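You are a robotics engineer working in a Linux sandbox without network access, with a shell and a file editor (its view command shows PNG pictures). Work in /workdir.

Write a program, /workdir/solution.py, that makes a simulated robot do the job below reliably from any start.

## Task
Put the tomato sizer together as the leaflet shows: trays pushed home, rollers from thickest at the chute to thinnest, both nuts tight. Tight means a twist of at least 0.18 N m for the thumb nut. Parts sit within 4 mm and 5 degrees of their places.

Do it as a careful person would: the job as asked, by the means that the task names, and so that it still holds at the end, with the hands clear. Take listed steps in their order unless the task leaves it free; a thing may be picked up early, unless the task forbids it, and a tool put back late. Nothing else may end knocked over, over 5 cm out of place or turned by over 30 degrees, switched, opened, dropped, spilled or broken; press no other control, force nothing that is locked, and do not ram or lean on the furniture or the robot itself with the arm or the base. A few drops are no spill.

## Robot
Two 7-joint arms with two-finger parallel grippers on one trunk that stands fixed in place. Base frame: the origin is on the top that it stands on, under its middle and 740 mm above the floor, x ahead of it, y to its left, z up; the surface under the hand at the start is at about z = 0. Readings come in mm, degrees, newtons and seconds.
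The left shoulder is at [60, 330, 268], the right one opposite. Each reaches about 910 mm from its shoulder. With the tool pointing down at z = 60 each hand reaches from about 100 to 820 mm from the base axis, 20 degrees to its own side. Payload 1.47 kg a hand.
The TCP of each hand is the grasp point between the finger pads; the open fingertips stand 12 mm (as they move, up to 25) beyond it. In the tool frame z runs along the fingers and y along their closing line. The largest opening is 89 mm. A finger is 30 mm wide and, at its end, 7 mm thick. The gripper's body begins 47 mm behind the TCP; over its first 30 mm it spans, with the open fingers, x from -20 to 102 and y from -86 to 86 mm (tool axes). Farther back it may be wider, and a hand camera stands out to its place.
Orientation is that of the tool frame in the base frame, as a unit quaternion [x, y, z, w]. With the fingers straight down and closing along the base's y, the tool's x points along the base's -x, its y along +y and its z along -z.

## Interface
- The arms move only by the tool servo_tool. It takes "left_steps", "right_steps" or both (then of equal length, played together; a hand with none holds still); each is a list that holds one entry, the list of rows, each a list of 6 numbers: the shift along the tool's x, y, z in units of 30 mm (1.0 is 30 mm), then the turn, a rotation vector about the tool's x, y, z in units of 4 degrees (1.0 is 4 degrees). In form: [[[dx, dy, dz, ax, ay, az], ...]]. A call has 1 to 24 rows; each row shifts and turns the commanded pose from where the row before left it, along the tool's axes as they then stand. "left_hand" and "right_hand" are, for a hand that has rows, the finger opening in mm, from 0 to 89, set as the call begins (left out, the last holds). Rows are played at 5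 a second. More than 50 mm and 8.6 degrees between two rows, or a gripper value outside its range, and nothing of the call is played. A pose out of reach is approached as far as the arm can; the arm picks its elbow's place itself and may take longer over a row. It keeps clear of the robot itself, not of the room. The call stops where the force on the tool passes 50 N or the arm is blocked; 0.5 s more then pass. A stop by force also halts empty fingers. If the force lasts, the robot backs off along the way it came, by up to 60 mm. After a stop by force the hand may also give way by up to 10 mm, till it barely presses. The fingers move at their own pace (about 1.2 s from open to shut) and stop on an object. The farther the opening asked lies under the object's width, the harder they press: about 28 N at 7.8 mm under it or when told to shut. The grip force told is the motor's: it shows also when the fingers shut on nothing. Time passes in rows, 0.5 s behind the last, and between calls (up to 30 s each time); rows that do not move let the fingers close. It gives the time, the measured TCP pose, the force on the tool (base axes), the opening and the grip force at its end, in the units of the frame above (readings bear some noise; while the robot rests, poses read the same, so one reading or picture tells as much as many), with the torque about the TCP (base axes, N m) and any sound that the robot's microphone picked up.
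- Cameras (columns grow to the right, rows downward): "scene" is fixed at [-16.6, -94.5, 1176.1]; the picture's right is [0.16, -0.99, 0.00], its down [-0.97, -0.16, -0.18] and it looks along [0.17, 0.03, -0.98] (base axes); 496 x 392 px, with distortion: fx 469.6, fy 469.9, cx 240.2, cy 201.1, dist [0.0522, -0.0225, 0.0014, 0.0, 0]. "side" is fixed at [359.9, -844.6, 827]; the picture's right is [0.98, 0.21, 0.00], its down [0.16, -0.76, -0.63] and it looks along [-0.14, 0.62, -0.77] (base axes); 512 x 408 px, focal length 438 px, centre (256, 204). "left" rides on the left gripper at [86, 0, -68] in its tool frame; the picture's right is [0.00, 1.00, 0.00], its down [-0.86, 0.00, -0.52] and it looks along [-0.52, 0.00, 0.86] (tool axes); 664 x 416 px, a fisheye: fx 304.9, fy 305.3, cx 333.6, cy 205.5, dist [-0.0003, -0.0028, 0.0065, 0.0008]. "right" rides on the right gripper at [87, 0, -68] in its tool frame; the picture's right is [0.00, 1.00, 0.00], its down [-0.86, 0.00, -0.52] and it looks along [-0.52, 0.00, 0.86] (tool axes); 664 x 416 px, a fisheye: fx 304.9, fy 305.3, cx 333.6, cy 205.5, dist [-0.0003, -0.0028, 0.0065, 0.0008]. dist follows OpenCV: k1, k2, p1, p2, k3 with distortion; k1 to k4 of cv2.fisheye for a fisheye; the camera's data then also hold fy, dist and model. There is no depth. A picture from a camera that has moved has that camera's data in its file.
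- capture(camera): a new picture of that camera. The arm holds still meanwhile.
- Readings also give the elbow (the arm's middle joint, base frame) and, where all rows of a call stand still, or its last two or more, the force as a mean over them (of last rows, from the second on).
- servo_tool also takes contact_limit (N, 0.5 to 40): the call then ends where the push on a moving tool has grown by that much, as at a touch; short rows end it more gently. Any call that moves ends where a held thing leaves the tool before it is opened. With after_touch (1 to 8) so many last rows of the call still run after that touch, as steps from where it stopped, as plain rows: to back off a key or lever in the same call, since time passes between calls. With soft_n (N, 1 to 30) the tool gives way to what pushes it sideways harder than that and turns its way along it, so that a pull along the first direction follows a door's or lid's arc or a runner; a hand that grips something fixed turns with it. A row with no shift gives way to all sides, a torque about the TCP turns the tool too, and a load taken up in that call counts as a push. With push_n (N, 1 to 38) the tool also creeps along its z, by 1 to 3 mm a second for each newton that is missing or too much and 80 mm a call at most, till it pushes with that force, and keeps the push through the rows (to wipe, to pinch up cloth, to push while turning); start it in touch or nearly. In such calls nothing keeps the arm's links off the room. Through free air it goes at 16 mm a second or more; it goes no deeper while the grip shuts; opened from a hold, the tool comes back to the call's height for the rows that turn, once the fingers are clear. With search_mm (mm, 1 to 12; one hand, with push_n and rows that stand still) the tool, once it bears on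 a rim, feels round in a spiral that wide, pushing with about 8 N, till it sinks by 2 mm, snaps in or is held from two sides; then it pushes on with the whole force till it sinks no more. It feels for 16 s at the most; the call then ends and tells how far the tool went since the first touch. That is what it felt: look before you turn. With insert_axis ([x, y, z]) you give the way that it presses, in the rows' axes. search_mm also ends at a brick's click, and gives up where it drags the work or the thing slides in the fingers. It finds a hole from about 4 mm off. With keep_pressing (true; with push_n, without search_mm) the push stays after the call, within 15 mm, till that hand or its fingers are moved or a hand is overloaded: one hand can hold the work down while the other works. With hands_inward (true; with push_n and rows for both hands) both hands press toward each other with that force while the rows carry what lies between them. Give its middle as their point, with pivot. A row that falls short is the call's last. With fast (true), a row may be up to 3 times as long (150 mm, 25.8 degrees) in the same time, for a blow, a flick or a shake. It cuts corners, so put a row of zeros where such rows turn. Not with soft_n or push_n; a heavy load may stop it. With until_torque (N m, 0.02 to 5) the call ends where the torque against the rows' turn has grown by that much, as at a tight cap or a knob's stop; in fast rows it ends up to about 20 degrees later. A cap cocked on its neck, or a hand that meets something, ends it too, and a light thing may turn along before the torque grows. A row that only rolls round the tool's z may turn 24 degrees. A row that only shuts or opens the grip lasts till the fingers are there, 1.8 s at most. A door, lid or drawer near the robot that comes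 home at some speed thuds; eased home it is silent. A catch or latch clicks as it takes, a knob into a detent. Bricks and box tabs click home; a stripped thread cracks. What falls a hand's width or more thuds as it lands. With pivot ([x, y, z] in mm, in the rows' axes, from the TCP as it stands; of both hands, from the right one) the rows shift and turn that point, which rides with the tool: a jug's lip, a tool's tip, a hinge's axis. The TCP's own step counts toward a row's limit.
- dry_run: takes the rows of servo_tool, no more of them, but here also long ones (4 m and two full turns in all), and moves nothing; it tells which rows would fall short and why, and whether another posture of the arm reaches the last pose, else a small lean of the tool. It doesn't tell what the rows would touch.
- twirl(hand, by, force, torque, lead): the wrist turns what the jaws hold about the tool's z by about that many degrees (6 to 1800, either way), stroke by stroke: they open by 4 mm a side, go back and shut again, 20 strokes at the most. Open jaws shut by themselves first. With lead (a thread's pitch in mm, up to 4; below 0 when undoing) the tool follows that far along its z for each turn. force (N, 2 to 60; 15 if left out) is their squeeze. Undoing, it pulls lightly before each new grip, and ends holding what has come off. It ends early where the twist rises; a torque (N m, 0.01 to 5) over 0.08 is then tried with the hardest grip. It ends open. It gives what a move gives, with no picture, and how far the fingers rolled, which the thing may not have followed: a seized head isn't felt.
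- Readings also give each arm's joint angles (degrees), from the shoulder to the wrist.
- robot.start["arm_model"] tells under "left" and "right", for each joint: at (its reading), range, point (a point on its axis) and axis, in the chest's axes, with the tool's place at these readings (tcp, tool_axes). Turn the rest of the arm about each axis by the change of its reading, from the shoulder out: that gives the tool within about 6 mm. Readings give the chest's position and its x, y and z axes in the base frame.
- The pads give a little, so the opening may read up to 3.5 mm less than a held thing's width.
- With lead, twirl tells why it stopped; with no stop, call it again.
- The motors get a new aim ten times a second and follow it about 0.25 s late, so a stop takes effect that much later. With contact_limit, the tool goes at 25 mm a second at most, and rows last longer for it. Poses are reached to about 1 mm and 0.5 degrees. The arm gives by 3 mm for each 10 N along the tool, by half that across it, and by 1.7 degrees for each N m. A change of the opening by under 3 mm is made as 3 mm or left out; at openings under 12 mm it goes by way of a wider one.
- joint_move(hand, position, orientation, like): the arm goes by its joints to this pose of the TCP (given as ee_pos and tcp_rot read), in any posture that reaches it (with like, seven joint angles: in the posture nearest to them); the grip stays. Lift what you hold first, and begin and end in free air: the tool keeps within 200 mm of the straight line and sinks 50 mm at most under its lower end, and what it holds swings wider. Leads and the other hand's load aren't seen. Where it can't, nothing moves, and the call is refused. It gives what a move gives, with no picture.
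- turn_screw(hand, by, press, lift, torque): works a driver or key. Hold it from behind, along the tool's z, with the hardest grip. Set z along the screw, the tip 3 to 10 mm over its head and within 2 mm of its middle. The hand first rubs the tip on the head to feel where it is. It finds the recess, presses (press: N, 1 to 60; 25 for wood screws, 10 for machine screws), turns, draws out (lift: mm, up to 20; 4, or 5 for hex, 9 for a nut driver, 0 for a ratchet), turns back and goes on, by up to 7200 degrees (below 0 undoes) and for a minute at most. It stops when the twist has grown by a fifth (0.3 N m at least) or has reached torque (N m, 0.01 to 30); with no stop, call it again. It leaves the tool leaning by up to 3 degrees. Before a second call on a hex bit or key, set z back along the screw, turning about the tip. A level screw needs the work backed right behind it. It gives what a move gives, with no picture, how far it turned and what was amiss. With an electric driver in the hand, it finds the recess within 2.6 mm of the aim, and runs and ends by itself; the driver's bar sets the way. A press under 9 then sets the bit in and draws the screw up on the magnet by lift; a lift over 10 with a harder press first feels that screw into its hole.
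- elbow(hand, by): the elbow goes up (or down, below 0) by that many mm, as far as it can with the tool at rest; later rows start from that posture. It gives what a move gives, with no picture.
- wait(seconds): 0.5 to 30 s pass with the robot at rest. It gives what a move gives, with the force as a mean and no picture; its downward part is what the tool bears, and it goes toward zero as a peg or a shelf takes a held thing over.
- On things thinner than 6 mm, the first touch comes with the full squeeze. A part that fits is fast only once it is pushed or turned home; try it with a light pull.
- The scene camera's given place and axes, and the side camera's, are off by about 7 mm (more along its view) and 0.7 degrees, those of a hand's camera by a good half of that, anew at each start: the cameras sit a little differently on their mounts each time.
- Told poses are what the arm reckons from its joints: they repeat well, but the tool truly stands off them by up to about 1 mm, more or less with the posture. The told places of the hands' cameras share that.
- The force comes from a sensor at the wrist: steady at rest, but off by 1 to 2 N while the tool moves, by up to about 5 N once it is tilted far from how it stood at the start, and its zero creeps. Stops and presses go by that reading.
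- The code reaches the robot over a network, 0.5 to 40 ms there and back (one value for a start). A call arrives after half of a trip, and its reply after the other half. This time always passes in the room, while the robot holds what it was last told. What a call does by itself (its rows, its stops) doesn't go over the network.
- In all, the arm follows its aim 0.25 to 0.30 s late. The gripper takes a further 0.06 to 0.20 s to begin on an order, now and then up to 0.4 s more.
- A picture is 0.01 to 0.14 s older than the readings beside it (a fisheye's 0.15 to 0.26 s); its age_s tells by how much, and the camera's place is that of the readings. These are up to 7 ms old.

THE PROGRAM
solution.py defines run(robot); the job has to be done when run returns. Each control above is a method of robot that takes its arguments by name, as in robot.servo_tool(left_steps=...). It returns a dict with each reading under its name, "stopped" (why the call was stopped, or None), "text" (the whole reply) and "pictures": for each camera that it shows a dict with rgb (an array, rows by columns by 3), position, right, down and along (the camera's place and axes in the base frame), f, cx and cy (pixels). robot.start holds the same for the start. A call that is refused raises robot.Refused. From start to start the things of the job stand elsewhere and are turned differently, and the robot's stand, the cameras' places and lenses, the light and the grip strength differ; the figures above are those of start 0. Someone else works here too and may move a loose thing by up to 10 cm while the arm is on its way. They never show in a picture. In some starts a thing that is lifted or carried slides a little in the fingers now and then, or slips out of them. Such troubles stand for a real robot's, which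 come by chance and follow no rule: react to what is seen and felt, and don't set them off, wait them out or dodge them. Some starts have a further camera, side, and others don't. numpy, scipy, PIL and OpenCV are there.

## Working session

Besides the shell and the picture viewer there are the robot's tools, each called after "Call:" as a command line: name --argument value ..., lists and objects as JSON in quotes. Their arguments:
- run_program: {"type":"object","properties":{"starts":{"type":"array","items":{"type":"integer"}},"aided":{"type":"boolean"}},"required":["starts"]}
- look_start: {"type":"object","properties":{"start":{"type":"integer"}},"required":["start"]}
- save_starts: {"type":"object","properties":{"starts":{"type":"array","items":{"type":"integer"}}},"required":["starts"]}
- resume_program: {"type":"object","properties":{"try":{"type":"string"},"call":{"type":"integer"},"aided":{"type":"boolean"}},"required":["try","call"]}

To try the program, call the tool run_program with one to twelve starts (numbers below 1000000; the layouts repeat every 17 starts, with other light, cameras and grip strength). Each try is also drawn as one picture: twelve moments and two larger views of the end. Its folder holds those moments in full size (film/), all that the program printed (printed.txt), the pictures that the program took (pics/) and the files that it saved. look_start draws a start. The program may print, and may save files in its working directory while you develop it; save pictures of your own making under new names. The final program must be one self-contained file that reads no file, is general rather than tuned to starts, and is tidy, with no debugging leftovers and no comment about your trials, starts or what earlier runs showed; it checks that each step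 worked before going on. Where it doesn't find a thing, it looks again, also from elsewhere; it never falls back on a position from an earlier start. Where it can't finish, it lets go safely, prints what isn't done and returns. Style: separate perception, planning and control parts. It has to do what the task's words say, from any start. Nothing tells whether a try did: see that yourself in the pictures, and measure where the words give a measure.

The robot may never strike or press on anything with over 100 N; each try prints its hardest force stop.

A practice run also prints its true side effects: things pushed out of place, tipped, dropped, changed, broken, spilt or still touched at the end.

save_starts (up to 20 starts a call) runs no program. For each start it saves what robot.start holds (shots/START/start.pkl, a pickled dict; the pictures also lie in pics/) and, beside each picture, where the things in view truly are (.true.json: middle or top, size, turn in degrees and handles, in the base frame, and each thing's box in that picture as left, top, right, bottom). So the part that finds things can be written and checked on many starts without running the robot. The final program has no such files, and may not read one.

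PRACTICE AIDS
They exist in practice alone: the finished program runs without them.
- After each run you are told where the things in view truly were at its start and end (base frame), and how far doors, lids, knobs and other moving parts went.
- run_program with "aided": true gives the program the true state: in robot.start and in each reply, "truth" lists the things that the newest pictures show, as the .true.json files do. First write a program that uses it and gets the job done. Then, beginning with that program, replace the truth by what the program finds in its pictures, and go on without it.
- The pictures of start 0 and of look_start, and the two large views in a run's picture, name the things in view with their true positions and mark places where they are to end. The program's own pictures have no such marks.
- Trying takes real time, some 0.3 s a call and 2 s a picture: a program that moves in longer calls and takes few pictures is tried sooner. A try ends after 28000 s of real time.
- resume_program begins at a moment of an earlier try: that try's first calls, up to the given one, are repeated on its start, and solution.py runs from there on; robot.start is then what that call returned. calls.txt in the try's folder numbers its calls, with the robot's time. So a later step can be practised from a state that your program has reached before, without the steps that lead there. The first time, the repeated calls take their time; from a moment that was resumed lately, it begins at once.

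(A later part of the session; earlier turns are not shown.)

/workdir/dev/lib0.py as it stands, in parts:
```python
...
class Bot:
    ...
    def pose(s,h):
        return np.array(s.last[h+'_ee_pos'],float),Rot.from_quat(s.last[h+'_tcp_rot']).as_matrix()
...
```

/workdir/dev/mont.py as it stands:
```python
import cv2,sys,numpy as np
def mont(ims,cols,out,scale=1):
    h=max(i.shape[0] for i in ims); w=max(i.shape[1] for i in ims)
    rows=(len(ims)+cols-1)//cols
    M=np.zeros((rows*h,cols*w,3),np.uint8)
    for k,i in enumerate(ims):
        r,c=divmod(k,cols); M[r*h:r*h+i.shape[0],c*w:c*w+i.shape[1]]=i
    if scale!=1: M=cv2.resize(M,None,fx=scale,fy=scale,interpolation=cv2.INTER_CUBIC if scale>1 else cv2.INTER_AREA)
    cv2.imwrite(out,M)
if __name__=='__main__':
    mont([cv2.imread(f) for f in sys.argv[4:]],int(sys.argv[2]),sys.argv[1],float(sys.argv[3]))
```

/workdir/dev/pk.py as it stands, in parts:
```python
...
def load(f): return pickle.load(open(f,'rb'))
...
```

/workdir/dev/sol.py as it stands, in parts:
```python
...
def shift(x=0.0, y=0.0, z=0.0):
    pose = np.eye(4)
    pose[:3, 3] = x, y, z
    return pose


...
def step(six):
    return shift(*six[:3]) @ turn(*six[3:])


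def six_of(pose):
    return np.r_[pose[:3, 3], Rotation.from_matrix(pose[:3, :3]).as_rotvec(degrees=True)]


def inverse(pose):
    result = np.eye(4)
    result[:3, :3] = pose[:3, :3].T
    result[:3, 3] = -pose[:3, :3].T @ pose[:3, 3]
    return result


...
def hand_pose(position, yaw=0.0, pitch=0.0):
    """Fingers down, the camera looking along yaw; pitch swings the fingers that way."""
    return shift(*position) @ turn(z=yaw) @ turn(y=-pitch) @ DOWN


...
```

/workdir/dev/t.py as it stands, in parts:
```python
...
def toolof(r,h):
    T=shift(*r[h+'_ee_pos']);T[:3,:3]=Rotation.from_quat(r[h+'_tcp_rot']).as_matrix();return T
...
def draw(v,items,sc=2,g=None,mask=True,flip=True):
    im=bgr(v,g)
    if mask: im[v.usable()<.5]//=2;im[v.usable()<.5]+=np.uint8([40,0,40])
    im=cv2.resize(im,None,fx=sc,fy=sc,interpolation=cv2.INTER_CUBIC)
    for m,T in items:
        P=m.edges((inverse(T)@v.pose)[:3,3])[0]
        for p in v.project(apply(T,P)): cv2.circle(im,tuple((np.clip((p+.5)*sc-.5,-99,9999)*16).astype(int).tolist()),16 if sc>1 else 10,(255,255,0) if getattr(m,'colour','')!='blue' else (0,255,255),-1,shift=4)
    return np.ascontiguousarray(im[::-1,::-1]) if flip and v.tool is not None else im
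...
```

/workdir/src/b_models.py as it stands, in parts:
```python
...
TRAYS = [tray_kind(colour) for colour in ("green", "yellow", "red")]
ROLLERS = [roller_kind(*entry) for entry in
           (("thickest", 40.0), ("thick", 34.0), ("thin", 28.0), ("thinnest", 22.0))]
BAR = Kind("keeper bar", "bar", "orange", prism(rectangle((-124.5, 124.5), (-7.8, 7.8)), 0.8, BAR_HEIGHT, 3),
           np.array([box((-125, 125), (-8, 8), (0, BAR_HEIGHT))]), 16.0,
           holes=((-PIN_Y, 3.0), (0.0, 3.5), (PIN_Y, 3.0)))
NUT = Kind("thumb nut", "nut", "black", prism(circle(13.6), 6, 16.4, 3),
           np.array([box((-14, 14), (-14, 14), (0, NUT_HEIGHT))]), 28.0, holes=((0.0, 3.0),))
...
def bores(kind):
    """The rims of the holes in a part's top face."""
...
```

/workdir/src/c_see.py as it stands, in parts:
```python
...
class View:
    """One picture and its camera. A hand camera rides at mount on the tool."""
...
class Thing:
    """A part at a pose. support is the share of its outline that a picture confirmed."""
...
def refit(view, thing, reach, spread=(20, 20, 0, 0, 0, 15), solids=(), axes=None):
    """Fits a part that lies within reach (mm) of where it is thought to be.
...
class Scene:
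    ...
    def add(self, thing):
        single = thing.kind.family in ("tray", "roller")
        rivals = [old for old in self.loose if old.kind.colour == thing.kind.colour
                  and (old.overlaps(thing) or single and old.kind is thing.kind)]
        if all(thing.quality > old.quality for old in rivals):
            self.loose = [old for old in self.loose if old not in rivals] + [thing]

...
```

View /workdir/v/m1.png

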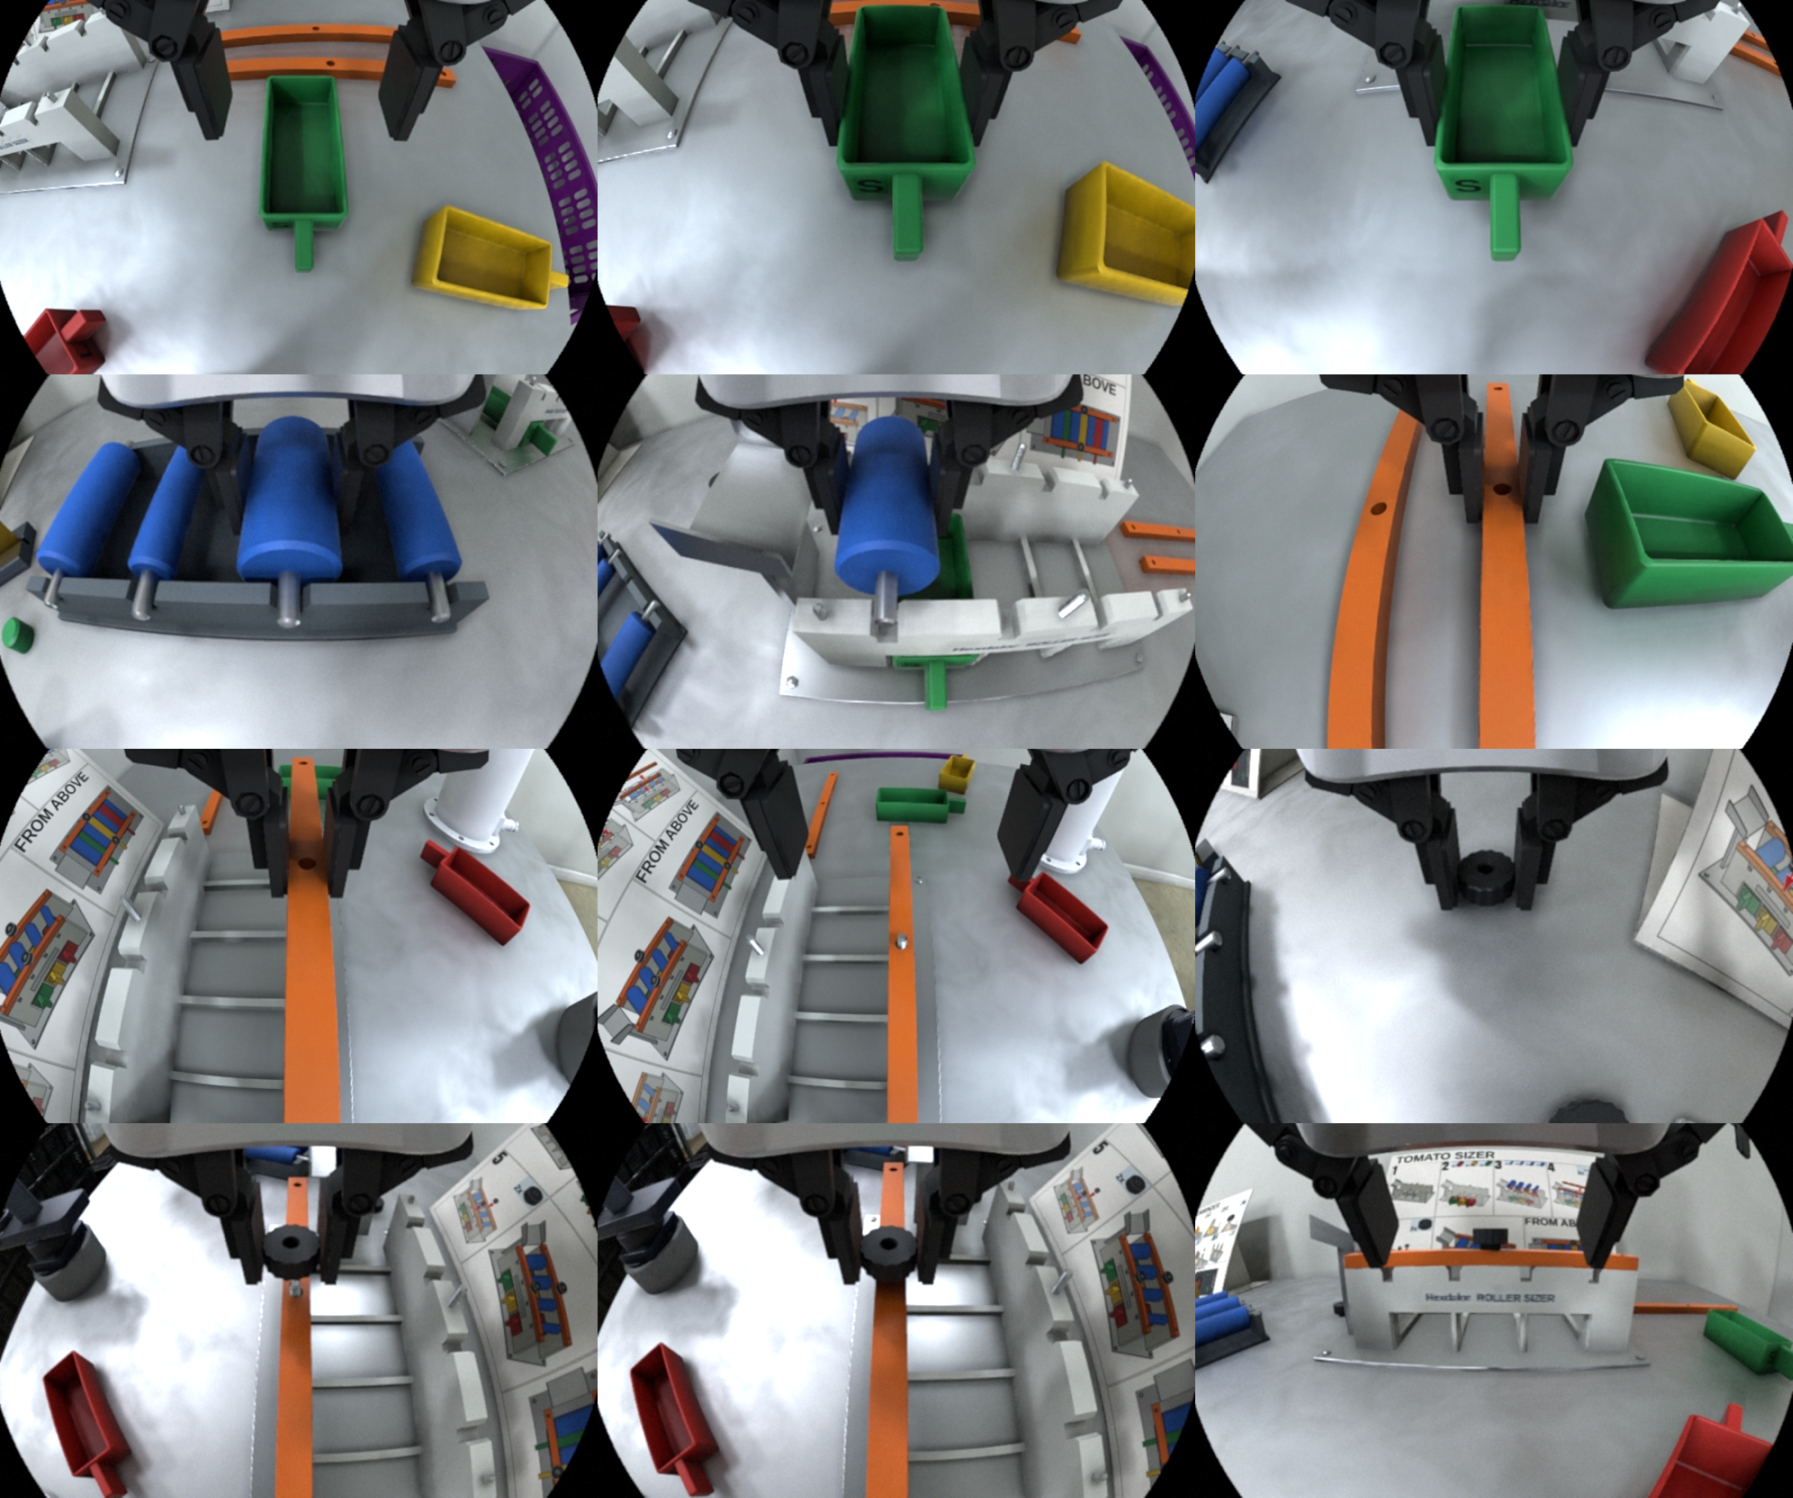

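```bash
cd /workdir && cat > dev/t8.py <<'E'
from t import *
M=pickle.load(open('dev/m0.pkl','rb'))
def V(f):
    d=pickle.load(open(f,'rb'));r=d['reply'];h=min(('left','right'),key=lambda h:np.linalg.norm(np.array(r[h+'_ee_pos'])-d['position']))
    v=View(d,toolof(r,h),r[h+'_finger_gap'],M[h]);v.side=h;return v
C=[('008_start0/t1',TRAYS[0],hand_pose([-18,0,38],0,-10)),('008_start0/t2',TRAYS[0],hand_pose([-18,0,38],0,-10)),('008_start0/r1',ROLLERS[0],hand_pose([0,0,14])),('008_start0/r2',ROLLERS[0],hand_pose([0,0,14])),
('009_start0/b1',BAR,hand_pose([0,0,28.5])),('009_start0/b2',BAR,hand_pose([0,0,28.5])),('009_start0/b3',BAR,hand_pose([0,0,28.5])),('009_start0/n1',NUT,hand_pose([0,0,29])),('009_start0/n2',NUT,hand_pose([0,0,29])),('009_start0/n3',NUT,hand_pose([0,0,29]))]
ims=[]
for f,k,G_ in C:
    v=V(f'runs/{f}.pkl');T=v.tool@inverse(G_);ax=v.tool@shift(z=17)
    for sp in((8,.3,5,.3,8,.3),(8,.3,.2,.3,.2,.3)):
      for d in ((0,0,0,0,0,0),(4,0,3,0,5,0)):
        if sp[2]<1 and d[0]: continue
        th=refit(v,Thing(k,ax@step(np.array(d,float))@inverse(ax)@T),8,sp,axes=ax)
        print(f,six_of(inverse(ax)@th.pose@inverse(T)@ax),round(th.support,2),round(th.shown,2))
    ims.append(draw(v,[(k,th.pose)]+([(bores(k),th.pose)] if k.holes else []),3)[0:900,700:1300])
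mont(ims,5,'v/m1.png',.65)
E
cat src/a_base.py src/b_models.py src/c_see.py > dev/sol.py; python dev/t8.py
```

```text
008_start0/t1 [ 1.41  0.13  0.85  0.05  0.36 -0.17] 0.71 0.63
008_start0/t1 [ 1.41  0.13  0.87  0.04  0.36 -0.17] 0.69 0.63
008_start0/t1 [ 1.47  0.08  0.12  0.02  0.07 -0.12] 0.7 0.63
008_start0/t2 [ 1.33  0.11  1.01  0.08  0.45 -0.16] 0.85 0.63
008_start0/t2 [ 1.33  0.11  1.02  0.08  0.47 -0.16] 0.85 0.63
008_start0/t2 [ 1.46  0.06  0.12  0.03  0.08 -0.1 ] 0.84 0.63
008_start0/r1 [-1.09 -0.01 -0.67  0.    0.32 -0.14] 0.93 0.45
008_start0/r1 [-1.76 -0.   -0.55  0.    0.6  -0.15] 0.72 0.58
008_start0/r1 [-1.84  0.06 -0.08  0.01  0.01 -0.08] 0.93 0.47
008_start0/r2 [-1.41 -0.1  -0.41 -0.    0.37 -0.13] 1.0 0.57
008_start0/r2 [-1.42 -0.1  -0.39  0.    0.39 -0.13] 1.0 0.57
008_start0/r2 [-1.6  -0.07 -0.05  0.    0.01 -0.11] 1.0 0.57
009_start0/b1 [ 3.23 -0.01 -1.63  0.   -0.34 -0.11] 1.0 0.4
009_start0/b1 [ 3.14 -0.02 -1.53  0.   -0.26 -0.1 ] 1.0 0.4
009_start0/b1 [ 1.71 -0.15 -0.18  0.03  0.14 -0.03] 1.0 0.42
009_start0/b2 [ 3.61 -0.09 -1.92  0.   -0.45 -0.07] 1.0 0.4
009_start0/b2 [ 3.48 -0.1  -1.8   0.01 -0.35 -0.06] 1.0 0.4
009_start0/b2 [ 1.79 -0.26 -0.19  0.04  0.13  0.04] 0.96 0.43
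009_start0/b3 [ 3.48 -0.1  -1.86  0.   -0.37 -0.06] 1.0 0.4
009_start0/b3 [ 3.38 -0.11 -1.76  0.01 -0.29 -0.06] 1.0 0.4
009_start0/b3 [ 1.72 -0.26 -0.19  0.03  0.14  0.04] 0.96 0.43
009_start0/n1 [-1.43 -0.04  1.1   0.01 -3.3   0.  ] 0.56 0.59
009_start0/n1 [-1.56 -0.04  1.22  0.01 -3.2  -0.  ] 0.56 0.59
009_start0/n1 [-0.45 -0.03 -0.01  0.01 -0.02 -0.  ] 0.56 0.59
009_start0/n2 [-2.57 -0.1   2.15 -0.   -3.76 -0.  ] 0.9 0.63
009_start0/n2 [-2.55 -0.11  2.11  0.   -3.55 -0.01] 0.9 0.63
009_start0/n2 [-0.7  -0.19  0.02 -0.01 -0.    0.  ] 0.89 0.59
009_start0/n3 [-1.31 -0.15  1.85  0.   -3.68  0.  ] 0.75 0.61
009_start0/n3 [-1.35 -0.15  1.89  0.01 -3.61 -0.01] 0.75 0.61
009_start0/n3 [ 0.18 -0.16  0.03 -0.   -0.    0.  ] 0.73 0.57
```

View /workdir/v/m1.png

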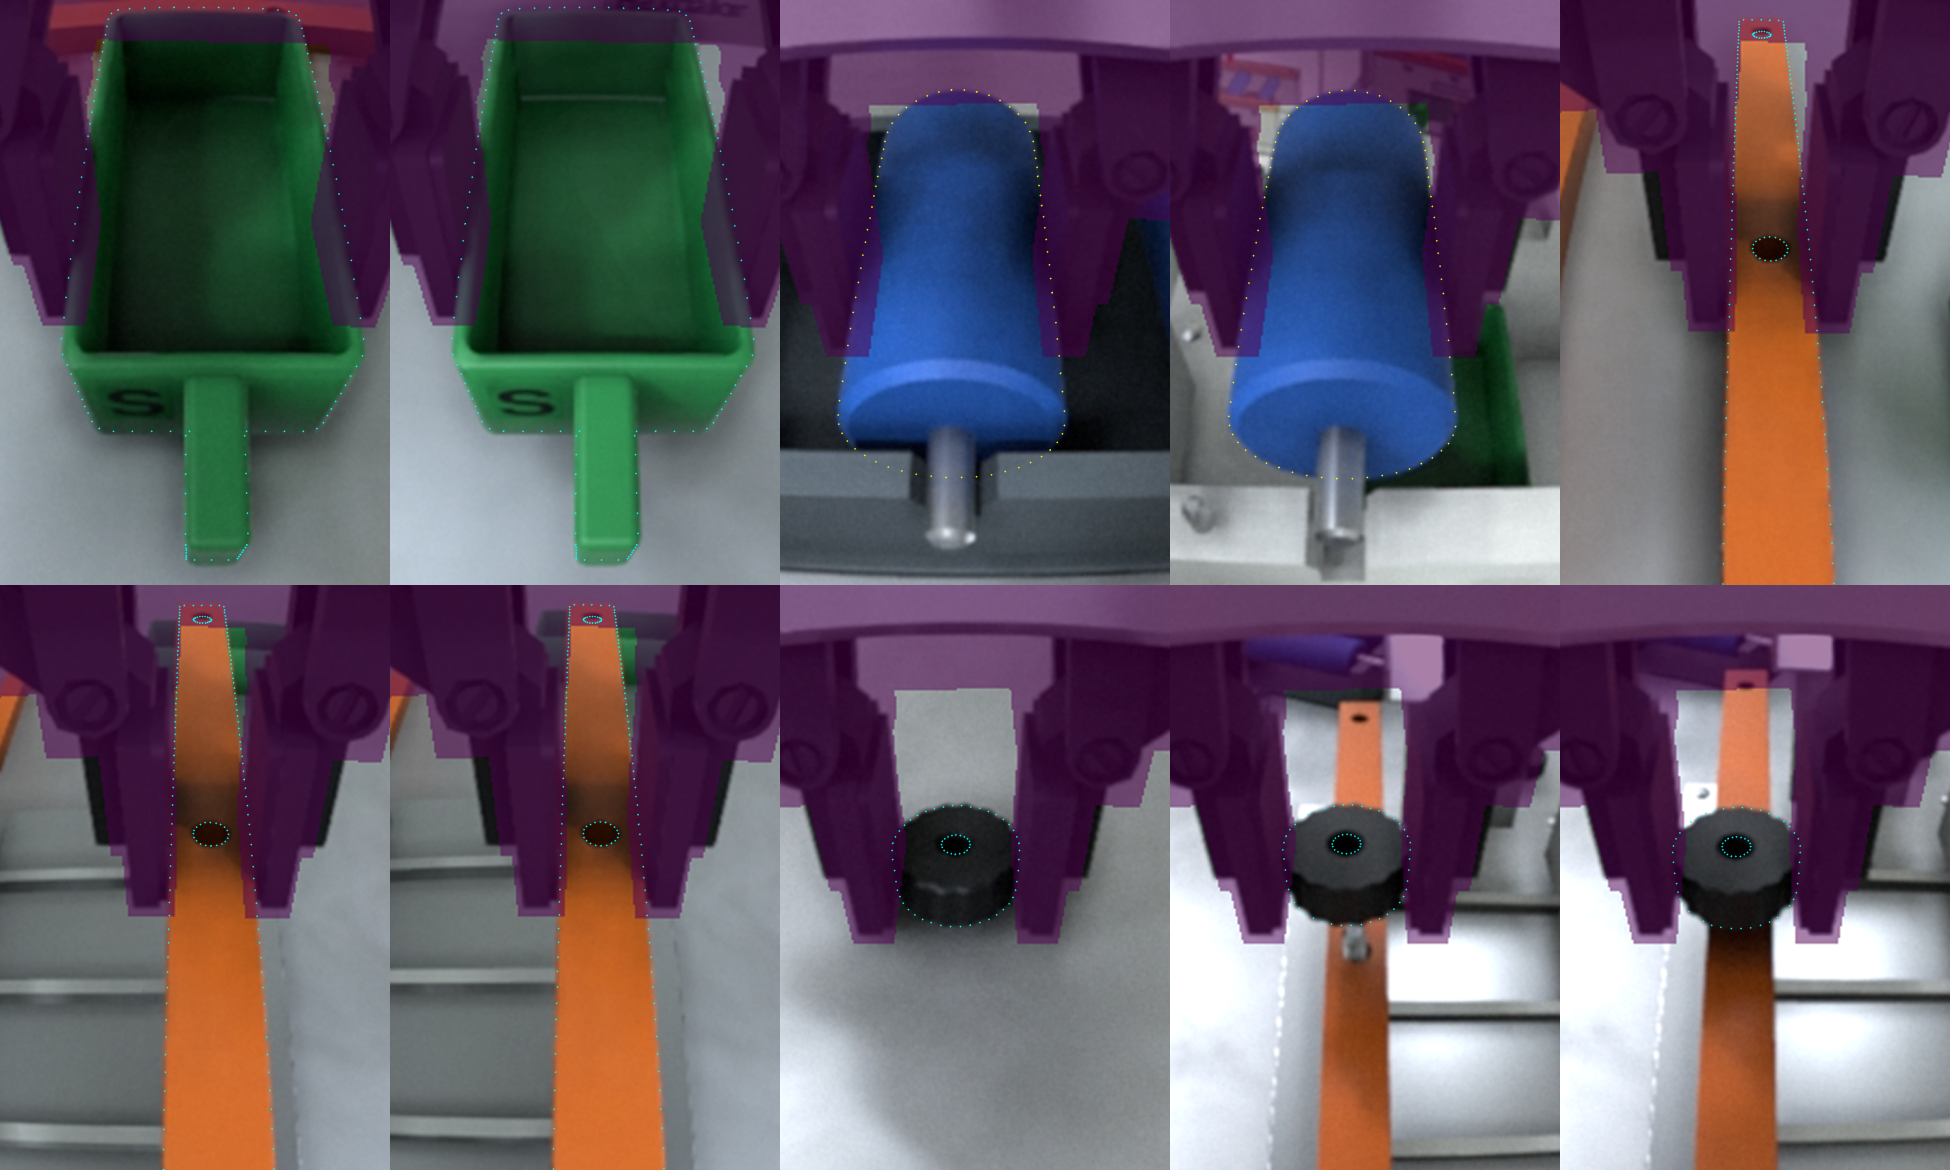

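```bash
cd /workdir && python - <<'E'
import json,glob,cv2,sys
sys.path.insert(0,'dev')
from mont import mont
seen=set()
for s in range(17):
    for f in glob.glob(f'shots/{s}/pics/*.true.json'):
        for t in json.load(open(f))['things']:
            if t['name'] not in seen: seen.add(t['name']);print(s,{k:v for k,v in t.items() if k!='box'})
mont([cv2.imread(f'shots/{s}/pics/000_side.png') for s in (0,1,2,4,5,10,12,14,16)],3,'v/m1.png',1.2)
E
```

```text
0 {'name': 'catch tray', 'centre': [262.0, -387.0, 17.0], 'size': [50.0, 134.0, 34.0], 'yaw': -93.0, 'tilt': 0, 'foot_top_z': [0.0, 34.0]}
0 {'name': 'thickest roller', 'centre': [286.0, 252.0, 30.0], 'size': [40.0, 124.0, 40.0], 'yaw': -117.0, 'tilt': 11, 'foot_top_z': [6.0, 53.0]}
0 {'name': 'thick roller', 'centre': [338.0, 355.0, 30.0], 'size': [34.0, 124.0, 34.0], 'yaw': -117.0, 'tilt': 11, 'foot_top_z': [10.0, 50.0]}
0 {'name': 'thin roller', 'centre': [259.0, 200.0, 30.0], 'size': [28.0, 124.0, 28.0], 'yaw': -117.0, 'tilt': 11, 'foot_top_z': [14.0, 46.0]}
0 {'name': 'thinnest roller', 'centre': [312.0, 304.0, 30.0], 'size': [22.0, 124.0, 22.0], 'yaw': -117.0, 'tilt': 11, 'foot_top_z': [17.0, 43.0]}
0 {'name': 'keeper bar', 'centre': [366.0, -418.0, 6.0], 'size': [250.0, 16.0, 12.0], 'yaw': -92.0, 'tilt': 0, 'foot_top_z': [0.0, 12.0]}
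0 {'name': 'thumb nut', 'centre': [395.0, 95.0, 9.0], 'size': [28.0, 28.0, 17.0], 'yaw': 100.0, 'tilt': 0, 'foot_top_z': [0.0, 17.0]}
0 {'name': 'leaflet', 'centre': [579.0, -105.0, 133.0], 'size': [420.0, 193.0, 265.0], 'yaw': -90.0, 'tilt': 0, 'foot_top_z': [0.0, 265.0]}
0 {'name': 'roller rack', 'centre': [299.0, 277.0, 17.0], 'size': [220.0, 120.0, 34.0], 'yaw': -117.0, 'tilt': 0, 'foot_top_z': [0.0, 34.0]}
1 {'name': 'peel plate', 'centre': [425.0, 225.0, 36.0], 'size': [60.0, 3.0, 60.0], 'yaw': -90.0, 'tilt': 0, 'foot_top_z': [6.0, 66.0]}
1 {'name': 'retaining cap', 'centre': [345.0, 190.0, 8.0], 'size': [20.0, 20.0, 16.0], 'yaw': -90.0, 'tilt': 0, 'foot_top_z': [0.0, 16.0]}
1 {'name': 'plate stand', 'centre': [425.0, 225.0, 8.0], 'size': [70.0, 40.0, 15.0], 'yaw': -90.0, 'tilt': 0, 'foot_top_z': [0.0, 15.0]}
1 {'name': 'guide roller', 'centre': [265.0, 190.0, 25.0], 'size': [26.0, 26.0, 50.0], 'yaw': -90.0, 'tilt': 0, 'foot_top_z': [0.0, 50.0]}
```

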